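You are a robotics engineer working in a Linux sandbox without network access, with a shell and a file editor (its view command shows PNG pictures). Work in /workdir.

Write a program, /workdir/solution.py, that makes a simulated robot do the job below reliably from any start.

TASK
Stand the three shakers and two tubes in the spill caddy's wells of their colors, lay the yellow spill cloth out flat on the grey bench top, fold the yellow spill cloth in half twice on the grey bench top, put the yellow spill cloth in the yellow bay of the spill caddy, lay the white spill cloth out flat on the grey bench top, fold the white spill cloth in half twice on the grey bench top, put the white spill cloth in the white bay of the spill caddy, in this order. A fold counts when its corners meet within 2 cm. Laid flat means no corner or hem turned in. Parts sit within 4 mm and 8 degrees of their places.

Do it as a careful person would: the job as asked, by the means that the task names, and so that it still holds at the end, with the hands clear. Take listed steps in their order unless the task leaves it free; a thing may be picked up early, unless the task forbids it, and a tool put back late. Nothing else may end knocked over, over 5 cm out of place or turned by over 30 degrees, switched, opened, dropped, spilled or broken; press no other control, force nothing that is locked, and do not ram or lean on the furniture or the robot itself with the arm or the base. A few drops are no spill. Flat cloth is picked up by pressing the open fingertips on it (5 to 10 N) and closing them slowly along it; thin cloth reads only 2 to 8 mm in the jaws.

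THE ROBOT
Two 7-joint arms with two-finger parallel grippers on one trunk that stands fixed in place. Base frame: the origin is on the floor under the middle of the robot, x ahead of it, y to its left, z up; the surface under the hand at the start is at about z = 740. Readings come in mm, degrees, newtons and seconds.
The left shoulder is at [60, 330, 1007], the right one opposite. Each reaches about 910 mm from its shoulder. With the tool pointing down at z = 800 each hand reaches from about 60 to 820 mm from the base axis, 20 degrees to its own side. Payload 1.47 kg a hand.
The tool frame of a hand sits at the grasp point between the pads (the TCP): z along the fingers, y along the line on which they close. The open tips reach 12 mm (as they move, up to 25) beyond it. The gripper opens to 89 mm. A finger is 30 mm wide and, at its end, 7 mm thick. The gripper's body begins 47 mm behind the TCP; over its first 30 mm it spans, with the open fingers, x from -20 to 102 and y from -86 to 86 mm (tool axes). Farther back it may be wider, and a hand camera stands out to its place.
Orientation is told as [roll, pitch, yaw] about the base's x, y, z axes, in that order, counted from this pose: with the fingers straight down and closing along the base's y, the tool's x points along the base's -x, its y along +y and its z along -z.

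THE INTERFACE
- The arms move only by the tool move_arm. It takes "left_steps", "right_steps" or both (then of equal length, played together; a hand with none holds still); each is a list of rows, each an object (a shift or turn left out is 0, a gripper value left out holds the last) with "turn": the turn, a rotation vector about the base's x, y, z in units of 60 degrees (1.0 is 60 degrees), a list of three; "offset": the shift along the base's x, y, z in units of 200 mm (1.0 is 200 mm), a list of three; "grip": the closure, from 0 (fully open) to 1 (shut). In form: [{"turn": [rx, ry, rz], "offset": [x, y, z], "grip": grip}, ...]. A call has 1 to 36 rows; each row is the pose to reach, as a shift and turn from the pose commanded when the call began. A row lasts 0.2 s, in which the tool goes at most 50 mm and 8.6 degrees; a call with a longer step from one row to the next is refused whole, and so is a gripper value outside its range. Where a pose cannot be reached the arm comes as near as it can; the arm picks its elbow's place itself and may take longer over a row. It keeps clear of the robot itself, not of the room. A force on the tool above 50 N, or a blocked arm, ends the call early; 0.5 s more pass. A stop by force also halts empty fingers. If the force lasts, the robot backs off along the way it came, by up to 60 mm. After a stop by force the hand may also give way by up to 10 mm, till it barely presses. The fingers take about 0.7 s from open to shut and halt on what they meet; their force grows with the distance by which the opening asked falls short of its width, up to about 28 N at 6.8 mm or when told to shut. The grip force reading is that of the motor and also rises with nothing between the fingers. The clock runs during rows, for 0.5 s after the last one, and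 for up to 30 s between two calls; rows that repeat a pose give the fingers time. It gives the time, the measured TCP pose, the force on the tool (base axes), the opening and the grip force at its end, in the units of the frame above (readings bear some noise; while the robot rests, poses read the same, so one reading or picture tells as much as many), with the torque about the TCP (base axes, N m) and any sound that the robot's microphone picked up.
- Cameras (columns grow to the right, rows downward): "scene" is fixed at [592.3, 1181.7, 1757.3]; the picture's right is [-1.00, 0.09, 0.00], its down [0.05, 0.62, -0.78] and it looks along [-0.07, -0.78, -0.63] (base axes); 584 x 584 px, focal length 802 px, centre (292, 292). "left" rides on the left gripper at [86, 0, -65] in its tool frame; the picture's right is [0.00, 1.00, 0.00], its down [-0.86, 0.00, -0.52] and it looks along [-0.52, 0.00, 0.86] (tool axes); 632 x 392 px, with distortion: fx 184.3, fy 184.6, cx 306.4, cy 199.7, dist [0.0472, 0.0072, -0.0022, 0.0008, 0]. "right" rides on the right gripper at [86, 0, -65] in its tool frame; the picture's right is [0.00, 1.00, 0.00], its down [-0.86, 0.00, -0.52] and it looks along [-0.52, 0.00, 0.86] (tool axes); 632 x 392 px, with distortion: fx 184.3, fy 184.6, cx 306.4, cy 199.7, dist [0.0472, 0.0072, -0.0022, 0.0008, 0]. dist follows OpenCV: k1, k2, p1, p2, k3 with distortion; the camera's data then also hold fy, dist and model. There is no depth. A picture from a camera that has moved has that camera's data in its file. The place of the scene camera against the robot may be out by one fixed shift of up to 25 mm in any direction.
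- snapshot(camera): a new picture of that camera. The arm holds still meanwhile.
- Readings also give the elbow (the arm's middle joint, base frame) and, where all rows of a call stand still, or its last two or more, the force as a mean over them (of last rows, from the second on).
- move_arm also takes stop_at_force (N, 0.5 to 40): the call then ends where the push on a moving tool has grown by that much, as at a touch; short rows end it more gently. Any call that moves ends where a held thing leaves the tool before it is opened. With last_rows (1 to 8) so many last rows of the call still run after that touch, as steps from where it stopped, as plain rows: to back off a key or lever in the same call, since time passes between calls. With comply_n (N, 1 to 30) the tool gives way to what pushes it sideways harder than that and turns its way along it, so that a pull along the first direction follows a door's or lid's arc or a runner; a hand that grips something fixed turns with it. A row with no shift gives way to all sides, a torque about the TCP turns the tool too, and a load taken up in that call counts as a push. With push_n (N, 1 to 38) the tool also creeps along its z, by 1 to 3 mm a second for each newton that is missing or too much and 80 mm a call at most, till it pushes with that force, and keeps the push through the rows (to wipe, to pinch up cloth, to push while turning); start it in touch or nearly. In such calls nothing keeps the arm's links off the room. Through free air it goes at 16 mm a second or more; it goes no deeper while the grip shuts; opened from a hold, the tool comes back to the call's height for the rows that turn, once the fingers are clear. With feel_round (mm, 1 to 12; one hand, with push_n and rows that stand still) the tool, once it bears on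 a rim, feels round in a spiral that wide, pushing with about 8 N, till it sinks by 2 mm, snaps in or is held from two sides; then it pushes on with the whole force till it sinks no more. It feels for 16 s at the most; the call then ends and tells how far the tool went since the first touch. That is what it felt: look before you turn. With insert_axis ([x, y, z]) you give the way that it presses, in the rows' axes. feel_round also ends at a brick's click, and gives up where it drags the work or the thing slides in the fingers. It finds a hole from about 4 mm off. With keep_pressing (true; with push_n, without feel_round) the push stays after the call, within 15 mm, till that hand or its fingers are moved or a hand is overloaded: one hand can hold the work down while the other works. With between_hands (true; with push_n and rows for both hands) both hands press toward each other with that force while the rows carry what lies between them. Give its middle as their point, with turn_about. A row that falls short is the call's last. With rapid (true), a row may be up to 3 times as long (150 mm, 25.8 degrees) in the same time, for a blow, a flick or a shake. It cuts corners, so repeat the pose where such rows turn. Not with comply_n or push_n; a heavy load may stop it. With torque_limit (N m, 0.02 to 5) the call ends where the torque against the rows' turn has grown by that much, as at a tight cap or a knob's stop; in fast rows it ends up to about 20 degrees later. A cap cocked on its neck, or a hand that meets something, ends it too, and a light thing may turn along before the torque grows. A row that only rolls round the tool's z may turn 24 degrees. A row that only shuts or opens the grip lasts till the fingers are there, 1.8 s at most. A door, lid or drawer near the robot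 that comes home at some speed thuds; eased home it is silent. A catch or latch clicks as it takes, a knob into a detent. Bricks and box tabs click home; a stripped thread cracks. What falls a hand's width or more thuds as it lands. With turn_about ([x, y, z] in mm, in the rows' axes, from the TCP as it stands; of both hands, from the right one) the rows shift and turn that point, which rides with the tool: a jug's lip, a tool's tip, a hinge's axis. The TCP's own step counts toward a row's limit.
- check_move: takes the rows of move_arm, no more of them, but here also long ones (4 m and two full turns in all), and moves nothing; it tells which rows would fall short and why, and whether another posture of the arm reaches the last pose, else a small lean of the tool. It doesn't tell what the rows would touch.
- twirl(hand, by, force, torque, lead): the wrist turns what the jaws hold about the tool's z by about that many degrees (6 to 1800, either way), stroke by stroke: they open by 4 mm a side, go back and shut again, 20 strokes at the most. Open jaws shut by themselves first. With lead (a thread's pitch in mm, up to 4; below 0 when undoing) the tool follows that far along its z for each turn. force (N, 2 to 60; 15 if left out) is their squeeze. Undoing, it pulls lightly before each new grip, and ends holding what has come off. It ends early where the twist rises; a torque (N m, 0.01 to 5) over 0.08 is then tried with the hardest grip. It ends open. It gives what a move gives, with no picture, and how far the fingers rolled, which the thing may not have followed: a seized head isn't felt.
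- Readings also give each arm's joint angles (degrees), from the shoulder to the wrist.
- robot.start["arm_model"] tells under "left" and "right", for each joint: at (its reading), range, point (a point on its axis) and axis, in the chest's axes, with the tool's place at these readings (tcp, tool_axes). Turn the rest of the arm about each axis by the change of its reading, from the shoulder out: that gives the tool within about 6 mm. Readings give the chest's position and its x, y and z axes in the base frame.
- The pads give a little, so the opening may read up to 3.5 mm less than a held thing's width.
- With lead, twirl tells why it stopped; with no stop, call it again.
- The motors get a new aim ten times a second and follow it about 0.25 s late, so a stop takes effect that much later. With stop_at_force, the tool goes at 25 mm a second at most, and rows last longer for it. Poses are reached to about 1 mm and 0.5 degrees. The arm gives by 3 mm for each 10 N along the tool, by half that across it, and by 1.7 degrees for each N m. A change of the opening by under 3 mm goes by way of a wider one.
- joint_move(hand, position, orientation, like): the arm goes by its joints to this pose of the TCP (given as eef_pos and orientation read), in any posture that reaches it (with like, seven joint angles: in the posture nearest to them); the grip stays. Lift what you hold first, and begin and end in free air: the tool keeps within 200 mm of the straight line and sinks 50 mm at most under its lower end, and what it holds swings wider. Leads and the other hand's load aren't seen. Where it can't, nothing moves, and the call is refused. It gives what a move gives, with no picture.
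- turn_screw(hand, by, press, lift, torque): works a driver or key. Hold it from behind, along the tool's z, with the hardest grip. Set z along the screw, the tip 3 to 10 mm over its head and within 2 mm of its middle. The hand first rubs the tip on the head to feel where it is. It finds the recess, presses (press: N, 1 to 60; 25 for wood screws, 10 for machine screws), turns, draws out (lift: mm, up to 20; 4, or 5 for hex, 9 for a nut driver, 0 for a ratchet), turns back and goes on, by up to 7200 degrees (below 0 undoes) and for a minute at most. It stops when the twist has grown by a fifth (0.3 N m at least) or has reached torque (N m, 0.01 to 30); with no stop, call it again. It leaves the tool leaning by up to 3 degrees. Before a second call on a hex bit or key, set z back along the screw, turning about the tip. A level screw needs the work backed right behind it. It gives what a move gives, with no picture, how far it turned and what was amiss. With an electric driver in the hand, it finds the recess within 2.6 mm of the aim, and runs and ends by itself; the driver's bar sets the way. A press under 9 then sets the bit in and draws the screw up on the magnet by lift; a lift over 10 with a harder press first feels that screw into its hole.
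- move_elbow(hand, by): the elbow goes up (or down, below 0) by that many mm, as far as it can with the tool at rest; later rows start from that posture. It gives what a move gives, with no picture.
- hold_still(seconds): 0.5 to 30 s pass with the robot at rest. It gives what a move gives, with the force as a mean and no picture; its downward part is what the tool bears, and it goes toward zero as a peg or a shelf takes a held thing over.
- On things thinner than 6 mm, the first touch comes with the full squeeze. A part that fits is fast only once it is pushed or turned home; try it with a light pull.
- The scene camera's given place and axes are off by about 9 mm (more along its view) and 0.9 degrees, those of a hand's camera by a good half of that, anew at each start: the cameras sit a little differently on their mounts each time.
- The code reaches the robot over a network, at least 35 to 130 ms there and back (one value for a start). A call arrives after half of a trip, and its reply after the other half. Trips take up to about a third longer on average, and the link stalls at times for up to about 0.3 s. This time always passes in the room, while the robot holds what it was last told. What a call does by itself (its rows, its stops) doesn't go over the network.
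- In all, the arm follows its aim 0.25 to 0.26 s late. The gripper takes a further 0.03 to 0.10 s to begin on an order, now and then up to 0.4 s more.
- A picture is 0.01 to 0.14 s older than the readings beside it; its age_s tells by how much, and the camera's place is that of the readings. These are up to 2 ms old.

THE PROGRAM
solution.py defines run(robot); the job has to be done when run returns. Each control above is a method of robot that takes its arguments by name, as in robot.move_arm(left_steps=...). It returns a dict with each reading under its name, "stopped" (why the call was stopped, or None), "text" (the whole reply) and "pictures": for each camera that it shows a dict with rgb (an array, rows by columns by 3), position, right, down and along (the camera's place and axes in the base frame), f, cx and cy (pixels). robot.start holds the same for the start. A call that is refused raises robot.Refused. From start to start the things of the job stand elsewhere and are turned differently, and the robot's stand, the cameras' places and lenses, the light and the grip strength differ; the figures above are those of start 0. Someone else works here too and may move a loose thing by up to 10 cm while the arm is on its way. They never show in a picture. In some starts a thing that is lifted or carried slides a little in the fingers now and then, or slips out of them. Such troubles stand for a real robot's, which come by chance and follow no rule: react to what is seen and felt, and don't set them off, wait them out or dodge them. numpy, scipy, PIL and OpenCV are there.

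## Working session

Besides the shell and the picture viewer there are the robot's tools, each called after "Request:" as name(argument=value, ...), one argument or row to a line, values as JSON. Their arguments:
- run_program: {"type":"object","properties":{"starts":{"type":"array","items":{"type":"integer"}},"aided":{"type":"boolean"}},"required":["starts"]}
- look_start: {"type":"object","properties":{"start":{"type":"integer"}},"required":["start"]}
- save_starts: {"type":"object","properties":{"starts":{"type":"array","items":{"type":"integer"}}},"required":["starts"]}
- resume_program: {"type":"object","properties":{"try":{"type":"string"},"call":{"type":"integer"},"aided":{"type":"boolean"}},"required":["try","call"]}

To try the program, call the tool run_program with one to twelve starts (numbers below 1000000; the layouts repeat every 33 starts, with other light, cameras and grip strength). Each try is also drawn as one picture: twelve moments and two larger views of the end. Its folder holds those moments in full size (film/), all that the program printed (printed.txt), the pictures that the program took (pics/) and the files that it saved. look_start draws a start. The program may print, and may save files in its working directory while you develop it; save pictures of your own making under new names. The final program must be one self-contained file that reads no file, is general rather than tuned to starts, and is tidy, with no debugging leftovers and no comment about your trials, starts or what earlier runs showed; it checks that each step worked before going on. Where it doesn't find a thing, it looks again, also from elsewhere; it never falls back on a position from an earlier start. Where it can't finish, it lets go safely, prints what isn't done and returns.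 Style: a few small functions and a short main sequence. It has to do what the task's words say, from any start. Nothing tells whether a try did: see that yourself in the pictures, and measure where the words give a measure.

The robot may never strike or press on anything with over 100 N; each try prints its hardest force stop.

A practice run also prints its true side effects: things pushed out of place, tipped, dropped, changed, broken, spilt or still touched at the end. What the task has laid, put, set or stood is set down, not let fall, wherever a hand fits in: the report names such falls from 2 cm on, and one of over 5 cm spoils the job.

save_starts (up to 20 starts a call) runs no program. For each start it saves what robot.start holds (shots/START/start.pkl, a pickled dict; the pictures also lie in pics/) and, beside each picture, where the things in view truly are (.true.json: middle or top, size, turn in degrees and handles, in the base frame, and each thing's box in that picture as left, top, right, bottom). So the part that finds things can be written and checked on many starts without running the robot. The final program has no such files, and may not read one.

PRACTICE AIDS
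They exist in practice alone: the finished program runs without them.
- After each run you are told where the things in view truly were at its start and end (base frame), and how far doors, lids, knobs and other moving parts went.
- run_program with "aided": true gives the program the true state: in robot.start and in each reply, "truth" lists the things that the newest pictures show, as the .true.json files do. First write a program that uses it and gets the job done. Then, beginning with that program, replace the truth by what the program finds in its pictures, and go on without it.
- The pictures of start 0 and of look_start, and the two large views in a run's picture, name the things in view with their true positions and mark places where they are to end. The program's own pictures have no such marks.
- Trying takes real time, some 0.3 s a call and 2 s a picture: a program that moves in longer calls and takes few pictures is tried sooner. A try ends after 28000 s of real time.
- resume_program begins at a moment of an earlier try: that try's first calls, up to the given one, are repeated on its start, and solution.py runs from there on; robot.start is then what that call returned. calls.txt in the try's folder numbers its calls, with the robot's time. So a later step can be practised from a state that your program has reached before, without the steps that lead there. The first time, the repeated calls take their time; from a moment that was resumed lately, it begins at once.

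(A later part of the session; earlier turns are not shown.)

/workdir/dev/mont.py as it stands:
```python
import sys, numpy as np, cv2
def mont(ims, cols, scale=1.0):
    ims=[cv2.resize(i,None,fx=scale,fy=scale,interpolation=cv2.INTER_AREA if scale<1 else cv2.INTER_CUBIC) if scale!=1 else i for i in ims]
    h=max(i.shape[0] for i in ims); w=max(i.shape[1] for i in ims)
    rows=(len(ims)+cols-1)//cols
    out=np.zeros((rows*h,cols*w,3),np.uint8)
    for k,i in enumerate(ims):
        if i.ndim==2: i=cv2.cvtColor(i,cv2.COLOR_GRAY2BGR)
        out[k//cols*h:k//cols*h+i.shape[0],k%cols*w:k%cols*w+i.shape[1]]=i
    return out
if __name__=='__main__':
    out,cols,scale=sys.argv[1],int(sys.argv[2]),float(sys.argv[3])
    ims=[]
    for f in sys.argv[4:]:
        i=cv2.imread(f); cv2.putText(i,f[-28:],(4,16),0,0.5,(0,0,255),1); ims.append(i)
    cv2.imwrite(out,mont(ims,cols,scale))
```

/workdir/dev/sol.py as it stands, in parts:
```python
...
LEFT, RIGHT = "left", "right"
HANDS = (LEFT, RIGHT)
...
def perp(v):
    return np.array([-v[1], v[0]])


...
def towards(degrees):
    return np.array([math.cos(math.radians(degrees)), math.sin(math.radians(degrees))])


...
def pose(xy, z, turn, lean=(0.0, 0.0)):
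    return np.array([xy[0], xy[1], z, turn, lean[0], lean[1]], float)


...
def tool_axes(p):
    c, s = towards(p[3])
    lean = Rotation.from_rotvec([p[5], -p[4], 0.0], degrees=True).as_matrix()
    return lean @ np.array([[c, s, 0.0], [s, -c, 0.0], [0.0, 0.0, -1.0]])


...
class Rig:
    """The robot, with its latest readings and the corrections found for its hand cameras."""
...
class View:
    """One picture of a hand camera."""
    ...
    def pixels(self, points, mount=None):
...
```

Request:
run_program(
  starts=[5,8,9,17,19,20,27,29],
  aided=true,
)

```text
start 5: the program ran to its end; ended at 35 s after 26 calls; force stops 0; side effects: none; picture: runs/010_start5/film.png
truly, at the start (base frame, mm): spill caddy middle [585.0, -320.0, 756.0], turned 82.0 degrees; orange acid neutralizer shaker middle [615.0, 159.0, 787.0], turned 157.0 degrees; blue base neutralizer shaker middle [678.0, -100.0, 787.0], turned -34.0 degrees; purple absorbent shaker middle [626.0, 257.0, 787.0], turned -139.0 degrees; black waste bag tube middle [755.0, 1.0, 780.0], turned 16.0 degrees; green test strip tube middle [588.0, -23.0, 780.0], turned 173.0 degrees; yellow spill cloth middle [725.0, 347.0, 759.0]; grey bench top top [599.0, -98.0, 740.0], turned -90.0 degrees; yellow bay of the spill caddy top [670.0, -362.0, 744.0], turned 82.0 degrees; white spill cloth middle [576.0, 438.0, 758.0]; white bay of the spill caddy top [491.0, -337.0, 744.0], turned 82.0 degrees; folded teal scrub top middle [428.0, 688.0, 769.0], turned -89.0 degrees
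truly, at the end (base frame, mm): spill caddy middle [585.0, -320.0, 756.0], turned 82.0 degrees; orange acid neutralizer shaker middle [615.0, 159.0, 787.0], turned 157.0 degrees; blue base neutralizer shaker middle [678.0, -100.0, 787.0], turned -34.0 degrees; purple absorbent shaker middle [626.0, 257.0, 787.0], turned -139.0 degrees; black waste bag tube middle [755.0, 1.0, 780.0], turned 16.0 degrees; green test strip tube middle [588.0, -23.0, 780.0], turned 173.0 degrees; yellow spill cloth middle [725.0, 347.0, 759.0]; grey bench top top [599.0, -98.0, 740.0], turned -90.0 degrees; yellow bay of the spill caddy top [670.0, -362.0, 744.0], turned 82.0 degrees; white spill cloth middle [576.0, 438.0, 758.0]

start 8: the program ran to its end; ended at 40 s after 27 calls; force stops 0; side effects: none; picture: runs/010_start8/film.png
truly, at the start (base frame, mm): spill caddy middle [523.0, -389.0, 756.0], turned 68.0 degrees; orange acid neutralizer shaker middle [439.0, 24.0, 787.0], turned 130.0 degrees; blue base neutralizer shaker middle [532.0, 110.0, 787.0], turned 14.0 degrees; purple absorbent shaker middle [777.0, -4.0, 787.0], turned -34.0 degrees; black waste bag tube middle [629.0, 130.0, 780.0], turned -81.0 degrees; green test strip tube middle [544.0, -129.0, 780.0], turned -75.0 degrees; yellow spill cloth middle [725.0, 347.0, 759.0]; grey bench top top [599.0, -98.0, 740.0], turned -90.0 degrees; yellow bay of the spill caddy top [595.0, -450.0, 744.0], turned 68.0 degrees; white spill cloth middle [509.0, 438.0, 758.0]; white bay of the spill caddy top [429.0, -383.0, 744.0], turned 68.0 degrees; folded teal scrub top middle [428.0, 688.0, 769.0], turned -89.0 degrees
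truly, at the end (base frame, mm): spill caddy middle [523.0, -389.0, 756.0], turned 68.0 degrees; orange acid neutralizer shaker middle [439.0, 24.0, 787.0], turned 130.0 degrees; blue base neutralizer shaker middle [532.0, 110.0, 787.0], turned 14.0 degrees; purple absorbent shaker middle [777.0, -4.0, 787.0], turned -34.0 degrees; black waste bag tube middle [629.0, 130.0, 780.0], turned -81.0 degrees; green test strip tube middle [544.0, -129.0, 780.0], turned -75.0 degrees; yellow spill cloth middle [725.0, 347.0, 759.0]; grey bench top top [599.0, -98.0, 740.0], turned -90.0 degrees; yellow bay of the spill caddy top [595.0, -450.0, 744.0], turned 68.0 degrees; white spill cloth middle [509.0, 438.0, 758.0]; white bay of the spill caddy top [429.0, -383.0, 744.0], turned 68.0 degrees; folded teal scrub top middle [428.0, 688.0, 769.0], turned -89.0 degrees; folded teal scrub top middle [435.0, 691.0, 749.0], turned -91.0 degrees

start 9: the program ran to its end; ended at 37 s after 27 calls; force stops 0; side effects: none; picture: runs/010_start9/film.png
truly, at the start (base frame, mm): spill caddy middle [444.0, -239.0, 756.0], turned -20.0 degrees; orange acid neutralizer shaker middle [726.0, -111.0, 787.0], turned -172.0 degrees; blue base neutralizer shaker middle [814.0, -157.0, 787.0], turned 173.0 degrees; purple absorbent shaker middle [701.0, 121.0, 787.0], turned -4.0 degrees; black waste bag tube middle [581.0, 146.0, 780.0], turned -168.0 degrees; green test strip tube middle [670.0, 14.0, 780.0], turned 179.0 degrees; yellow spill cloth middle [726.0, 248.0, 759.0]; grey bench top top [599.0, -198.0, 740.0], turned -90.0 degrees; yellow bay of the spill caddy top [385.0, -312.0, 744.0], turned -20.0 degrees; white spill cloth middle [576.0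, 338.0, 758.0]; white bay of the spill caddy top [448.0, -144.0, 744.0], turned -20.0 degrees
truly, at the end (base frame, mm): spill caddy middle [444.0, -239.0, 756.0], turned -20.0 degrees; orange acid neutralizer shaker middle [726.0, -111.0, 787.0], turned -172.0 degrees; blue base neutralizer shaker middle [814.0, -157.0, 787.0], turned 173.0 degrees; purple absorbent shaker middle [701.0, 121.0, 787.0], turned -4.0 degrees; black waste bag tube middle [581.0, 146.0, 780.0], turned -168.0 degrees; green test strip tube middle [670.0, 14.0, 780.0], turned 179.0 degrees; yellow spill cloth middle [726.0, 248.0, 759.0]; yellow bay of the spill caddy top [385.0, -312.0, 744.0], turned -20.0 degrees; white spill cloth middle [576.0, 338.0, 758.0]; white bay of the spill caddy top [448.0, -144.0, 744.0], turned -20.0 degrees; folded teal scrub top middle [428.0, 588.0, 769.0], turned -89.0 degrees; folded teal scrub top middle [435.0, 591.0, 749.0], turned -91.0 degrees

start 17: the program ran to its end; ended at 40 s after 27 calls; force stops 0; side effects: none; picture: runs/010_start17/film.png
truly, at the start (base frame, mm): spill caddy middle [612.0, -366.0, 756.0], turned -179.0 degrees; orange acid neutralizer shaker middle [904.0, -89.0, 787.0], turned 132.0 degrees; blue base neutralizer shaker middle [554.0, 129.0, 787.0], turned -155.0 degrees; purple absorbent shaker middle [596.0, -97.0, 787.0], turned -40.0 degrees; black waste bag tube middle [573.0, 34.0, 780.0], turned 17.0 degrees; green test strip tube middle [698.0, -18.0, 780.0], turned -147.0 degrees; yellow spill cloth middle [775.0, 297.0, 759.0]; grey bench top top [649.0, -148.0, 740.0], turned -90.0 degrees; yellow bay of the spill caddy top [641.0, -276.0, 744.0], turned -179.0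 degrees; white spill cloth middle [626.0, 388.0, 758.0]; white bay of the spill caddy top [643.0, -456.0, 744.0], turned -179.0 degrees; folded teal scrub top middle [478.0, 638.0, 769.0], turned -89.0 degrees; folded teal scrub top middle [485.0, 641.0, 749.0], turned -91.0 degrees
truly, at the end (base frame, mm): spill caddy middle [612.0, -366.0, 756.0], turned -179.0 degrees; orange acid neutralizer shaker middle [904.0, -89.0, 787.0], turned 132.0 degrees; blue base neutralizer shaker middle [554.0, 129.0, 787.0], turned -155.0 degrees; purple absorbent shaker middle [596.0, -97.0, 787.0], turned -40.0 degrees; black waste bag tube middle [573.0, 34.0, 780.0], turned 17.0 degrees; green test strip tube middle [698.0, -18.0, 780.0], turned -147.0 degrees; yellow spill cloth middle [775.0, 297.0, 759.0]; grey bench top top [649.0, -148.0, 740.0], turned -90.0 degrees; yellow bay of the spill caddy top [641.0, -276.0, 744.0], turned -179.0 degrees; white spill cloth middle [626.0, 388.0, 758.0]; white bay of the spill caddy top [643.0, -456.0, 744.0], turned -179.0 degrees; folded teal scrub top middle [478.0, 638.0, 769.0], turned -89.0 degrees; folded teal scrub top middle [485.0, 641.0, 749.0], turned -91.0 degrees

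start 19: the program ran to its end; ended at 41 s after 27 calls; force stops 0; side effects: none; picture: runs/010_start19/film.png
truly, at the start (base frame, mm): spill caddy middle [591.0, -349.0, 756.0], turned 160.0 degrees; orange acid neutralizer shaker middle [628.0, 329.0, 787.0], turned 107.0 degrees; blue base neutralizer shaker middle [465.0, -33.0, 787.0], turned -139.0 degrees; purple absorbent shaker middle [809.0, 6.0, 787.0], turned 94.0 degrees; black waste bag tube middle [708.0, -66.0, 780.0], turned 49.0 degrees; green test strip tube middle [621.0, 179.0, 780.0], turned 78.0 degrees; yellow spill cloth middle [775.0, 397.0, 759.0]; grey bench top top [649.0, -48.0, 740.0], turned -90.0 degrees; yellow bay of the spill caddy top [650.0, -275.0, 744.0], turned 160.0 degrees; white spill cloth middle [576.0, 478.0, 758.0]; white bay of the spill caddy top [588.0, -444.0, 744.0], turned 160.0 degrees
truly, at the end (base frame, mm): spill caddy middle [591.0, -349.0, 756.0], turned 160.0 degrees; orange acid neutralizer shaker middle [628.0, 329.0, 787.0], turned 107.0 degrees; blue base neutralizer shaker middle [465.0, -33.0, 787.0], turned -139.0 degrees; purple absorbent shaker middle [809.0, 6.0, 787.0], turned 94.0 degrees; black waste bag tube middle [708.0, -66.0, 780.0], turned 49.0 degrees; green test strip tube middle [621.0, 179.0, 780.0], turned 78.0 degrees; yellow spill cloth middle [775.0, 397.0, 759.0]; grey bench top top [649.0, -48.0, 740.0], turned -90.0 degrees; yellow bay of the spill caddy top [650.0, -275.0, 744.0], turned 160.0 degrees; white spill cloth middle [576.0, 478.0, 758.0]; white bay of the spill caddy top [588.0, -444.0, 744.0], turned 160.0 degrees; folded teal scrub top middle [478.0, 738.0, 769.0], turned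 -89.0 degrees; folded teal scrub top middle [485.0, 741.0, 749.0], turned -91.0 degrees

start 20: the program ran to its end; ended at 12 s after 23 calls; force stops 0; side effects: none; picture: runs/010_start20/film.png
truly, at the start (base frame, mm): spill caddy middle [572.0, -628.0, 756.0], turned 105.0 degrees; orange acid neutralizer shaker middle [430.0, -75.0, 787.0], turned -29.0 degrees; blue base neutralizer shaker middle [591.0, -274.0, 787.0], turned -129.0 degrees; purple absorbent shaker middle [390.0, -252.0, 787.0], turned -24.0 degrees; black waste bag tube middle [723.0, -395.0, 780.0], turned -100.0 degrees; green test strip tube middle [517.0, -346.0, 780.0], turned 148.0 degrees; yellow spill cloth middle [726.0, 147.0, 759.0]; grey bench top top [599.0, -298.0, 740.0], turned -90.0 degrees; yellow bay of the spill caddy top [666.0, -634.0, 744.0], turned 105.0 degrees; white spill cloth middle [576.0, 238.0, 758.0]; white bay of the spill caddy top [492.0, -680.0, 744.0], turned 105.0 degrees
truly, at the end (base frame, mm): spill caddy middle [572.0, -628.0, 756.0], turned 105.0 degrees; orange acid neutralizer shaker middle [430.0, -75.0, 787.0], turned -29.0 degrees; blue base neutralizer shaker middle [591.0, -274.0, 787.0], turned -129.0 degrees; purple absorbent shaker middle [390.0, -252.0, 787.0], turned -24.0 degrees; black waste bag tube middle [723.0, -395.0, 780.0], turned -100.0 degrees; green test strip tube middle [517.0, -346.0, 780.0], turned 148.0 degrees; yellow spill cloth middle [726.0, 147.0, 759.0]; grey bench top top [599.0, -298.0, 740.0], turned -90.0 degrees; yellow bay of the spill caddy top [666.0, -634.0, 744.0], turned 105.0 degrees; white spill cloth middle [576.0, 238.0, 758.0]; white bay of the spill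 caddy top [492.0, -680.0, 744.0], turned 105.0 degrees; folded teal scrub top middle [428.0, 488.0, 769.0], turned -89.0 degrees; folded teal scrub top middle [435.0, 491.0, 749.0], turned -91.0 degrees

start 27: the program ran to its end; ended at 38 s after 27 calls; force stops 0; side effects: none; picture: runs/010_start27/film.png
truly, at the start (base frame, mm): spill caddy middle [587.0, -410.0, 756.0], turned 29.0 degrees; orange acid neutralizer shaker middle [446.0, -141.0, 787.0], turned 25.0 degrees; blue base neutralizer shaker middle [714.0, -81.0, 787.0], turned 47.0 degrees; purple absorbent shaker middle [679.0, 40.0, 787.0], turned -139.0 degrees; black waste bag tube middle [577.0, -118.0, 780.0], turned 58.0 degrees; green test strip tube middle [674.0, 185.0, 780.0], turned 174.0 degrees; yellow spill cloth middle [728.0, 248.0, 761.0]; grey bench top top [599.0, -198.0, 740.0], turned -90.0 degrees; yellow bay of the spill caddy top [604.0, -504.0, 744.0], turned 29.0 degrees; white spill cloth middle [576.0, 338.0, 758.0]; white bay of the spill caddy top [517.0, -346.0, 744.0], turned 29.0 degrees
truly, at the end (base frame, mm): spill caddy middle [587.0, -410.0, 756.0], turned 29.0 degrees; orange acid neutralizer shaker middle [446.0, -141.0, 787.0], turned 25.0 degrees; blue base neutralizer shaker middle [714.0, -81.0, 787.0], turned 47.0 degrees; purple absorbent shaker middle [679.0, 40.0, 787.0], turned -139.0 degrees; black waste bag tube middle [577.0, -118.0, 780.0], turned 58.0 degrees; green test strip tube middle [674.0, 185.0, 780.0], turned 174.0 degrees; yellow spill cloth middle [728.0, 248.0, 761.0]; grey bench top top [599.0, -198.0, 740.0], turned -90.0 degrees; yellow bay of the spill caddy top [604.0, -504.0, 744.0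], turned 29.0 degrees; white spill cloth middle [576.0, 338.0, 758.0]; folded teal scrub top middle [428.0, 588.0, 769.0], turned -89.0 degrees; folded teal scrub top middle [435.0, 591.0, 749.0], turned -91.0 degrees

start 29: the program ran to its end; ended at 40 s after 27 calls; force stops 0; side effects: none; picture: runs/010_start29/film.png
truly, at the start (base frame, mm): spill caddy middle [405.0, -348.0, 756.0], turned 9.0 degrees; orange acid neutralizer shaker middle [628.0, 8.0, 787.0], turned -58.0 degrees; blue base neutralizer shaker middle [608.0, -88.0, 787.0], turned -43.0 degrees; purple absorbent shaker middle [749.0, -105.0, 787.0], turned 142.0 degrees; black waste bag tube middle [396.0, -66.0, 780.0], turned -146.0 degrees; green test strip tube middle [512.0, -64.0, 780.0], turned -110.0 degrees; yellow spill cloth middle [726.0, 347.0, 759.0]; grey bench top top [599.0, -98.0, 740.0], turned -90.0 degrees; yellow bay of the spill caddy top [389.0, -442.0, 744.0], turned 9.0 degrees; white spill cloth middle [576.0, 438.0, 758.0]; white bay of the spill caddy top [361.0, -264.0, 744.0], turned 9.0 degrees
truly, at the end (base frame, mm): spill caddy middle [405.0, -348.0, 756.0], turned 9.0 degrees; orange acid neutralizer shaker middle [628.0, 8.0, 787.0], turned -58.0 degrees; blue base neutralizer shaker middle [608.0, -88.0, 787.0], turned -43.0 degrees; purple absorbent shaker middle [749.0, -105.0, 787.0], turned 142.0 degrees; black waste bag tube middle [396.0, -66.0, 780.0], turned -146.0 degrees; green test strip tube middle [512.0, -64.0, 780.0], turned -110.0 degrees; yellow spill cloth middle [726.0, 347.0, 759.0]; grey bench top top [599.0, -98.0, 740.0], turned -90.0 degrees; yellow bay of the spill caddy top [389.0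, -442.0, 744.0], turned 9.0 degrees; white spill cloth middle [576.0, 438.0, 758.0]; white bay of the spill caddy top [361.0, -264.0, 744.0], turned 9.0 degrees; folded teal scrub top middle [429.0, 688.0, 769.0], turned -89.0 degrees; folded teal scrub top middle [436.0, 691.0, 749.0], turned -91.0 degrees
```

```bash
cd /workdir; head -12 runs/010_start20/log.txt | cut -c1-330; grep -c TEXT runs/010*/log.txt; grep -h "t=" runs/010_start17/log.txt | head -9 | cut -c1-330;  python3 dev/mont.py dev/view/a.png 3 0.9 $(ls runs/010_start17/pics/0*_{left,right}.png | sort | sed -n '3,4p;6,9p;11p;14,15p')
```

```text
   #1 t=3.5 rt=4   L23 [437.9, 179.7, 1080.5] [-10.1, 2.1, 100.7] F[1.7, 0.2, 0.1] w88.6 g0.1 J[21, -22, 2, 123, -3, 70, -55] E[3, 348, 1295] R23 [382.6, -458.4, 1082.5] [9.1, 0.2, -92.8] F[0.3, -0.6, 0.5] w88.7 g0.1 J[-161, -100, 22, 119, 73, 155, 175] E[346, -252, 1003]
   TEXT right hand out of reach, approached as far as the arm can: row 14 (row 14: the arm would meet the robot's body; short by 20.0 mm and 8.0 degrees)
   #2 snap left
   #3 snap right
   #4 t=4.5 rt=8   L12 [430.5, 201.0, 1077.4] [-9.6, 3.4, 107.6] F[-0.4, 0.4, -0.6] w88.6 g0.1 J[19, -25, 2, 125, -3, 70, -51] E[-10, 352, 1296] R12 [382.4, -457.9, 1082.9] [9.1, 0.2, -92.8] F[-0.5, -1.0, -0.2] w88.7 g0.1 J[-161, -100, 22, 118, 73, 155, 175] E[344, -250, 1003]
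   TEXT right hand out of reach, approached as far as the arm can: row 1 (row 1: the arm would meet the robot's body; short by 42.0 mm and 7.0 degrees)
   #5 snap left
   #6 snap right
   #7 t=5.4 rt=11   R17 [382.7, -457.8, 1082.8] [9.1, 0.2, -92.8] F[-0.4, -0.2, -0.4] w88.7 g0.1 J[-161, -100, 22, 118, 73, 155, 175] E[344, -250, 1003]
   TEXT right hand out of reach, approached as far as the arm can: row 1 (row 1: the arm would meet the robot's body; short by 13.0 mm and 7.0 degrees)
   #8 snap right
   #9 t=6.2 rt=13   R8 [382.7, -457.8, 1082.8] [9.1, 0.2, -92.8] F[-0.1, 0.4, -0.4] w88.7 g0.1 J[-161, -100, 22, 118, 73, 155, 175] E[344, -250, 1003]
runs/010_start17/log.txt:0
runs/010_start19/log.txt:0
runs/010_start20/log.txt:11
runs/010_start27/log.txt:0
runs/010_start29/log.txt:0
runs/010_start5/log.txt:2
runs/010_start8/log.txt:0
runs/010_start9/log.txt:0
   #1 t=5.2 rt=4   L23 [484.9, 263.7, 1073.5] [-4.4, 16.0, 165.0] F[0.3, 0.2, -0.1] w88.5 g0.0 J[53, -28, -34, 126, -24, 64, 13] E[25, 428, 1285] R23 [477.2, -249.2, 1076.7] [4.1, 15.9, -165.2] F[0.2, -0.3, -0.1] w88.6 g0.1 J[17, -23, -4, 127, -6, 61, 2] E[-4, -356, 1293]
   #2 t=6.4 rt=6   L3 [479.8, 259.7, 1079.8] [0.3, 18.2, -180.0] F[0.1, 0.0, 1.1] w88.5 g0.2 J[49, -29, -30, 127, -23, 62, 28] E[12, 427, 1284] R3 [479.7, -259.6, 1080.7] [0.4, 18.0, -179.6] F[0.1, -0.4, -0.4] w88.6 g0.1 J[14, -24, -2, 128, -6, 59, 14] E[-9, -349, 1296]
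   #5 t=8.8 rt=11   L7 [379.7, 421.8, 1048.7] [0.1, 10.0, 180.0] F[0.0, -0.8, 0.0] w88.5 g0.1 J[37, -51, -38, 137, -30, 78, 12] E[-81, 477, 1223] R7 [499.4, -30.2, 1058.6] [-0.8, 25.7, -170.5] F[1.0, 0.6, 0.6] w88.6 g0.2 J[21, -7, 16, 118, -12, 46, 35] E[66, -310, 1307]
   #8 t=11.8 rt=16   R10 [494.5, -363.3, 929.4] [-0.3, 20.0, 175.8] F[0.0, -0.4, -0.9] w88.6 g0.0 J[10, -16, -14, 147, -7, 29, 5] E[30, -350, 1304]
   #10 t=15.5 rt=20   R15 [559.5, -451.8, 935.6] [0.3, -0.1, -84.0] F[1.2, -0.1, 0.3] w88.6 g0.2 J[10, 11, -25, 110, 5, 60, -113] E[166, -333, 1288]
   #12 t=20.6 rt=25   R22 [572.3, -315.2, 935.3] [-0.2, 0.3, 112.3] F[-0.2, 0.2, 0.2] w88.6 g0.1 J[35, 12, -35, 111, 8, 60, 64] E[157, -298, 1286]
   #13 t=22.4 rt=27   R6 [572.7, -284.3, 935.1] [0.0, -0.2, 75.8] F[-0.4, -0.1, 0.6] w88.6 g0.1 J[39, 12, -37, 110, 9, 60, 103] E[162, -290, 1284]
   #15 t=26.2 rt=32   R15 [493.2, -361.0, 869.7] [-0.1, 20.2, 175.8] F[-0.4, 0.2, -0.1] w88.6 g0.0 J[37, -10, -44, 151, -20, 18, 15] E[69, -366, 1303]
   #17 t=27.5 rt=34   R3 [492.2, -361.3, 990.8] [-0.1, 20.3, 175.7] F[-0.1, 0.0, 0.2] w88.6 g0.1 J[32, -26, -34, 141, -23, 43, 17] E[0, -404, 1288]
```

View /workdir/dev/view/a.png

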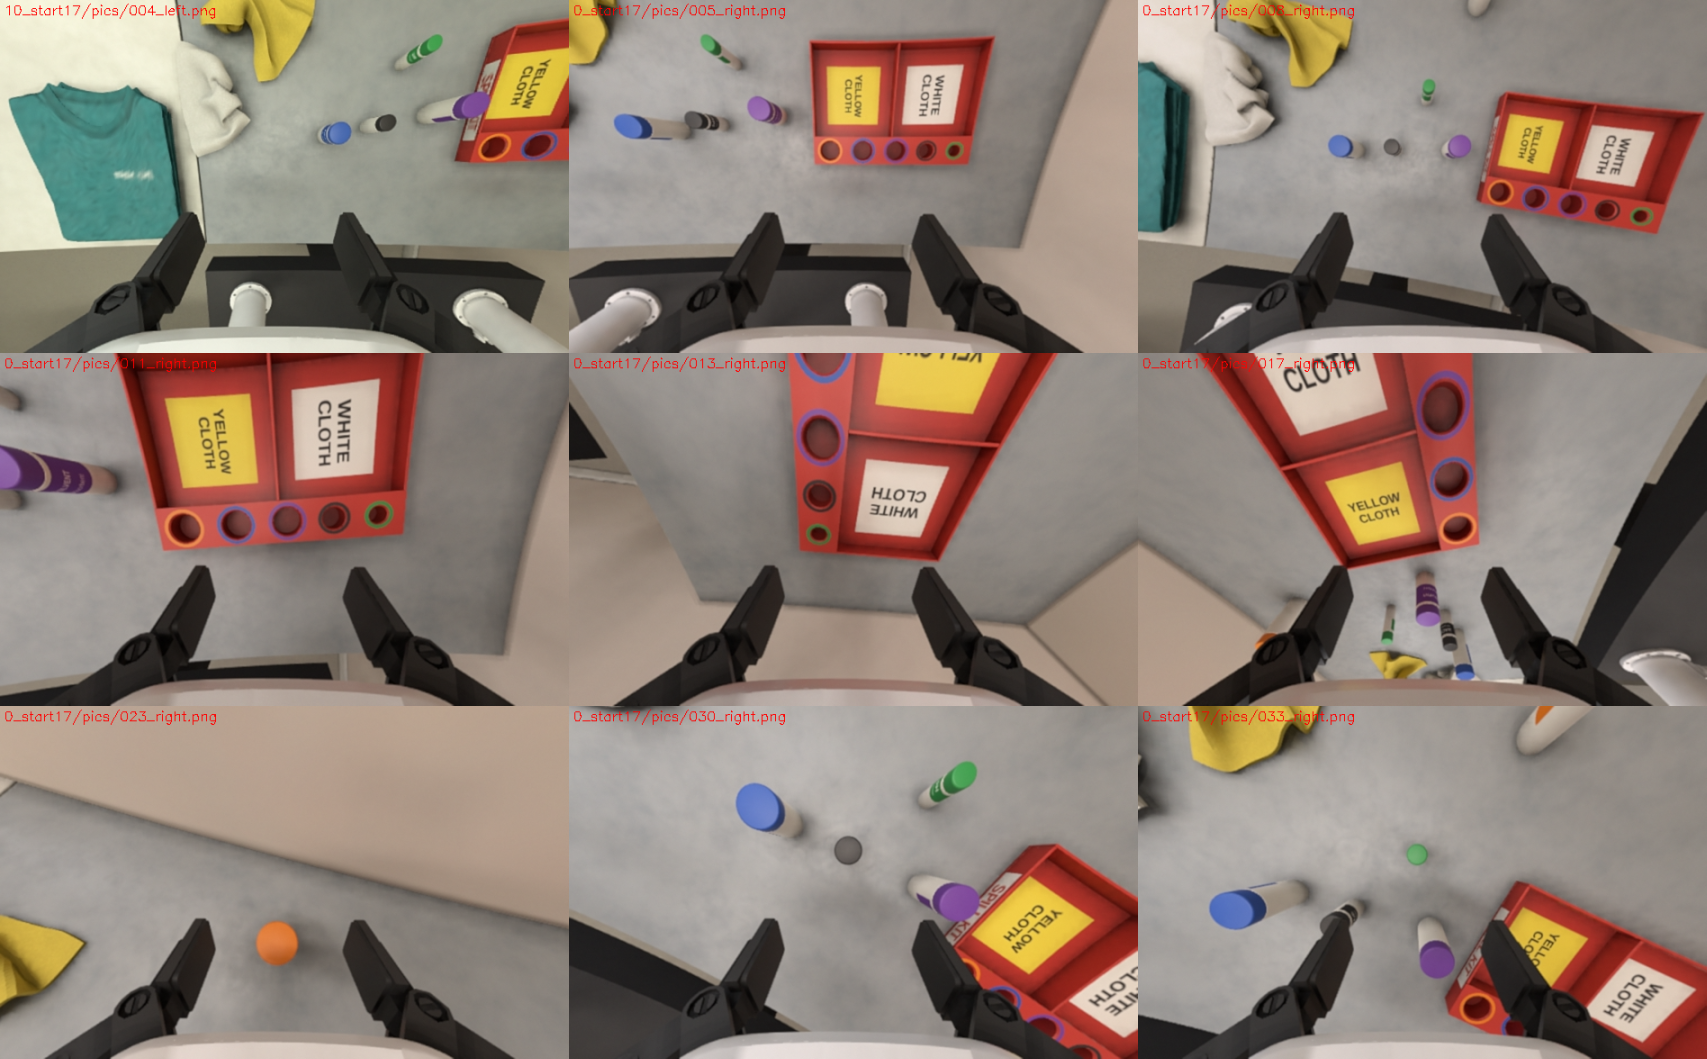

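```bash
cd /workdir; grep TEXT -B1 runs/010_start5/log.txt | cut -c1-300; python3 - <<'E'
import sys; sys.path.insert(0,'dev')
from sol import *
import pickle
for s in range(33):
    d=pickle.load(open(f'shots/{s}/start.pkl','rb'))
    class R: start=d
    g=Rig(R); o=[]
    for h in HANDS:
        o.append(' '.join(str(round(j)) for j in d[h+'_joint angles'])+' @'+' '.join(str(round(x)) for x in g.pose[h][:4]))
    p=d['pictures']['right']; A=tool_axes(g.pose[RIGHT])
    print(s,' | '.join(o),'| cam',np.round((p['position']-g.pose[RIGHT][:3])@A).astype(int),np.round(p['along']@A,2)[[0,2]],p['f'],p['cy'],p['rgb'].shape[:2] if p['rgb'].shape[:2]!=(392,632) else '', 'dist' in p)
E
```

```text
   #1 t=2.4 rt=3   L23 [472.3, 307.0, 1033.4] [-4.0, -3.3, 54.3] F[-0.7, -0.6, -0.5] w89.0 g0.1 J[-136, -108, 27, 115, 88, 151, 176] E[288, 143, 962] R23 [462.7, -142.6, 1033.6] [5.1, -3.0, -57.8] F[0.5, 0.3, 0.8] w88.8 g0.2 J[20, -11, 5, 119, -2, 66, -96] E[55, -326, 1306]
   TEXT left hand out of reach, approached as far as the arm can: row 8 (row 8: joint 7 at its end (1 is at the shoulder); short by 2.0 mm and 4.0 degrees)
--
   #4 t=3.5 rt=7   L18 [472.1, 306.5, 1033.8] [-4.1, -3.2, 54.3] F[0.5, 0.9, -0.6] w89.0 g0.1 J[-136, -108, 27, 115, 88, 151, 176] E[284, 143, 960] R18 [465.6, -136.7, 1035.2] [6.5, -2.7, -64.4] F[0.2, -0.9, -0.1] w88.8 g0.1 J[20, -11, 6, 119, -2, 65, -89] E[55, -325, 1305]
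   TEXT left hand out of reach, approached as far as the arm can: row 1 (row 1: joint 7 at its end (1 is at the shoulder); short by 9.0 mm and 7.0 degrees)
0 36 -26 -16 124 -7 81 -157 @400 232 1066 -180 | 43 -8 -14 112 -2 76 -150 @446 -122 1052 180 | cam [ 86   0 -64] [-0.52  0.86] 184.3 199.7  True
1 6 9 25 92 -4 80 -149 @520 85 1058 -180 | -64 -35 47 119 25 87 155 @431 -334 1074 180 | cam [ 86   0 -64] [-0.52  0.86] 184.3 199.7  True
2 83 -42 -46 122 -29 90 -135 @399 234 1068 -180 | 24 1 4 106 0 74 -151 @484 -98 1030 180 | cam [ 86   0 -64] [-0.52  0.86] 184.3 199.7  True
3 40 -13 -14 119 -3 73 -152 @436 155 1031 -180 | 83 -20 -52 124 -17 70 -141 @435 -157 998 180 | cam [ 87   0 -64] [-0.52  0.86] 184.3 199.7  True
4 106 -33 -88 103 -34 80 -156 @558 331 1011 -180 | 36 -6 -7 117 -1 69 -150 @448 -115 1005 180 | cam [ 87   0 -64] [-0.52  0.86] 184.3 199.7  True
5 -60 -23 52 122 19 74 164 @470 328 1016 -180 | 26 -3 6 112 0 70 -149 @454 -87 1013 180 | cam [ 86   0 -64] [-0.52  0.86] 184.3 199.7  True
6 40 -10 0 112 0 78 -140 @388 55 1065 -180 | 71 -50 -39 126 -29 95 -139 @363 -288 1081 180 | cam [ 86   0 -64] [-0.52  0.86] 184.3 199.7  True
7 61 -27 -23 119 -10 86 -139 @361 150 1096 -180 | 76 -15 -58 121 -14 68 -156 @484 -236 993 180 | cam [ 86   0 -64] [-0.52  0.86] 184.3 199.7  True
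8 71 -41 -54 129 -33 80 -149 @428 320 1008 -180 | 86 -23 -51 115 -18 80 -140 @435 -158 1058 180 | cam [ 86   0 -64] [-0.52  0.86] 184.3 199.7  True
9 37 -24 -16 125 -7 79 -157 @404 226 1056 -180 | 59 -24 -21 119 -9 84 -139 @367 -137 1089 180 | cam [ 86  -1 -64] [-0.52  0.86] 184.3 199.7  True
10 44 -11 -16 115 -3 76 -151 @441 141 1047 -180 | 80 -30 -48 124 -23 79 -139 @420 -196 1034 180 | cam [ 87   0 -64] [-0.52  0.86] 184.3 199.7  True
11 67 -36 -49 122 -26 84 -152 @433 312 1054 -180 | 47 -8 -18 119 -3 69 -150 @445 -128 1009 180 | cam [ 86   0 -64] [-0.52  0.86] 184.3 199.7  True
12 28 -5 2 111 0 75 -150 @451 104 1041 -180 | -68 -28 53 119 22 80 158 @462 -350 1044 180 | cam [ 86   0 -64] [-0.52  0.86] 184.3 199.7  True
13 34 -30 -17 128 -8 81 -159 @385 257 1063 -180 | 52 -9 -24 122 -4 66 -150 @443 -135 989 180 | cam [ 86   0 -64] [-0.52  0.86] 184.3 199.7  True
14 39 -14 -14 126 -4 68 -153 @431 168 997 -180 | -72 25 90 108 -26 74 -154 @544 -273 999 180 | cam [ 87   0 -64] [-0.52  0.86] 184.3 199.7  True
15 83 -48 -44 121 -31 96 -134 @384 257 1089 -180 | -57 -15 20 106 5 88 142 @393 -552 1122 180 | cam [ 86   0 -64] [-0.52  0.86] 184.3 199.7  True
16 61 -22 -22 117 -8 84 -139 @371 126 1092 -180 | 77 -39 -42 119 -25 92 -139 @396 -240 1092 180 | cam [ 86   0 -64] [-0.52  0.86] 184.3 199.7  True
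17 102 -40 -81 109 -40 81 -148 @536 316 998 -180 | 47 -9 -18 114 -3 74 -150 @445 -126 1040 180 | cam [ 87   0 -64] [-0.52  0.86] 184.3 199.7  True
18 61 -29 -23 120 -11 87 -139 @357 160 1097 -180 | 56 -11 -26 114 -5 76 -149 @442 -136 1047 180 | cam [ 86   0 -64] [-0.52  0.86] 184.3 199.7  True
19 37 -24 -16 123 -6 80 -157 @404 226 1066 -180 | 83 -18 -50 116 -14 76 -142 @439 -146 1039 180 | cam [ 86   0 -64] [-0.52  0.86] 184.3 199.7  True
20 40 -13 -2 112 0 81 -142 @384 77 1081 -180 | -53 -15 -3 113 -1 82 124 @280 -665 1086 180 | cam [ 87   0 -64] [-0.52  0.86] 184.3 199.7  True
21 61 -27 -23 119 -10 86 -139 @361 152 1097 -180 | -38 -14 -3 126 -1 68 140 @362 -593 1001 180 | cam [ 86   0 -64] [-0.52  0.86] 184.3 199.7  True
22 53 -24 -43 128 -17 71 -161 @446 306 1002 -180 | 46 -14 -8 114 -2 80 -141 @383 -82 1076 180 | cam [ 86   0 -64] [-0.52  0.86] 184.3 199.7  True
23 40 -14 -13 114 -3 80 -153 @434 161 1073 -180 | -39 -14 -3 127 -1 67 138 @355 -601 993 180 | cam [ 86   0 -64] [-0.52  0.86] 184.3 199.7  True
24 35 -28 -16 126 -8 82 -158 @392 246 1068 -180 | 48 -18 -11 117 -3 80 -142 @377 -105 1073 180 | cam [ 86   0 -64] [-0.52  0.86] 184.3 199.7  True
25 38 -22 -16 125 -6 76 -156 @412 210 1041 -180 | 83 -28 -48 118 -21 82 -139 @424 -185 1061 180 | cam [ 86   0 -64] [-0.52  0.86] 184.3 199.7  True
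26 60 -31 -33 119 -16 88 -148 @396 240 1099 -180 | 36 -9 4 111 1 77 -140 @389 -45 1058 180 | cam [ 86   0 -64] [-0.52  0.86] 184.3 199.7  True
27 39 -18 -15 122 -5 76 -154 @422 191 1045 -180 | 82 -29 -48 120 -22 81 -139 @423 -188 1052 180 | cam [ 86   0 -64] [-0.52  0.86] 184.3 199.7  True
28 63 -41 -34 122 -22 93 -146 @373 274 1099 -180 | 36 -7 -8 119 -1 68 -151 @447 -119 998 180 | cam [ 86   0 -64] [-0.52  0.86] 184.3 199.7  True
29 69 -31 -41 127 -20 78 -143 @408 220 1033 -180 | 32 -6 -3 119 0 67 -151 @448 -114 993 180 | cam [ 86   0 -64] [-0.52  0.86] 184.3 199.7  True
30 73 -17 -50 116 -14 75 -152 @467 210 1037 -180 | 80 -32 -45 117 -22 87 -140 @415 -204 1083 180 | cam [ 86   0 -64] [-0.52  0.86] 184.3 199.7  True
31 75 -21 -50 120 -16 74 -148 @455 205 1022 -180 | 81 -32 -47 120 -22 84 -139 @417 -201 1062 180 | cam [ 86   0 -64] [-0.52  0.86] 184.3 199.7  True
32 60 -19 -21 116 -7 82 -138 @377 107 1083 -180 | 74 -42 -42 126 -27 88 -139 @390 -249 1060 180 | cam [ 86   0 -64] [-0.52  0.86] 184.3 199.7  True
```

```bash
cd /workdir
cat > dev/off.py <<'E'
import sys,glob,json,cv2,pickle,os; sys.path.insert(0,'/workdir/dev')
from sol import *
from mont import mont
def load(path,mount=None):
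    p=json.load(open(path[:-4]+'.json')); p={k:(np.array(v) if isinstance(v,list) else v) for k,v in p.items()}
    p['rgb']=cv2.imread(path)[...,::-1].copy(); h=path[:-4].split('_')[-1]
    return View(p,h,mount if mount is not None else {h:np.zeros(6) for h in HANDS})
def views(run,mount=None,hand='[lr]'):
    return [load(f,mount) for f in sorted(glob.glob(f'/workdir/runs/{run}/pics/*_{hand}*t.png'))]
def truth(s):
    T={}
    for c in ('scene','left','right'):
        for t in json.load(open(f'/workdir/shots/{s%33}/pics/000_{c}.true.json'))['things']: T[t['name']]=t
    return T
def show(ims,cols,scale=1,name='a'): cv2.imwrite(f'/workdir/dev/view/{name}.png',mont([np.ascontiguousarray(i[...,::-1]) if i.ndim==3 else i for i in ims],cols,scale))
E
ls runs/010_start17/pics | head -20 | tr '\n' ' '; python3 - <<'E'
import sys; sys.path.insert(0,'dev')
from off import *
ims=[]
for s in (17,8):
    T=truth(s); c=np.array(T['spill caddy']['centre'][:2]); u=towards(T['spill caddy']['yaw']); v=perp(u)
    V=views(f'010_start{s}',hand='r')[3]
    a,b=np.meshgrid(np.arange(-140,140,.5),np.arange(-200,200,.5),indexing='ij')
    P=np.concatenate([c+a[...,None]*u+b[...,None]*v,np.full(a.shape+(1,),772.)],-1)
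    uv=V.pixels(P).astype('f4'); o=cv2.remap(V.rgb,uv[...,0],uv[...,1],cv2.INTER_CUBIC)
    for x in range(-120,140,20):
        cv2.putText(o,str(x),(0,(x+140)*2+4),0,.35,(0,0,0),1)
        for y in range(-180,200,20): cv2.circle(o,((y+200)*2,(x+140)*2),1,(0,0,0),-1); cv2.putText(o,str(y),((y+200)*2-12,10),0,.35,(0,0,0),1)
    ims.append(o)
    for n in ('yellow','white'):
        d=np.array(T[n+' bay of the spill caddy']['top'][:2])-c; print(n,d@u,d@v)
show(ims,2)
E
```

```text
000_left.json 000_left.png 000_right.json 000_right.png 000_scene.json 000_scene.png 004_left.json 004_left.png 005_right.json 005_right.png 007_left.json 007_left.png 008_right.json 008_right.png 011_right.json 011_right.png 013_right.json 013_right.png 017_right.json 017_right.png yellow -30.566299738890855 -89.48017277739399
white -29.424561970492622 90.527317163631
yellow -29.586540402628373 -89.60823972717932
white -29.649916653695 89.4029218897735
```

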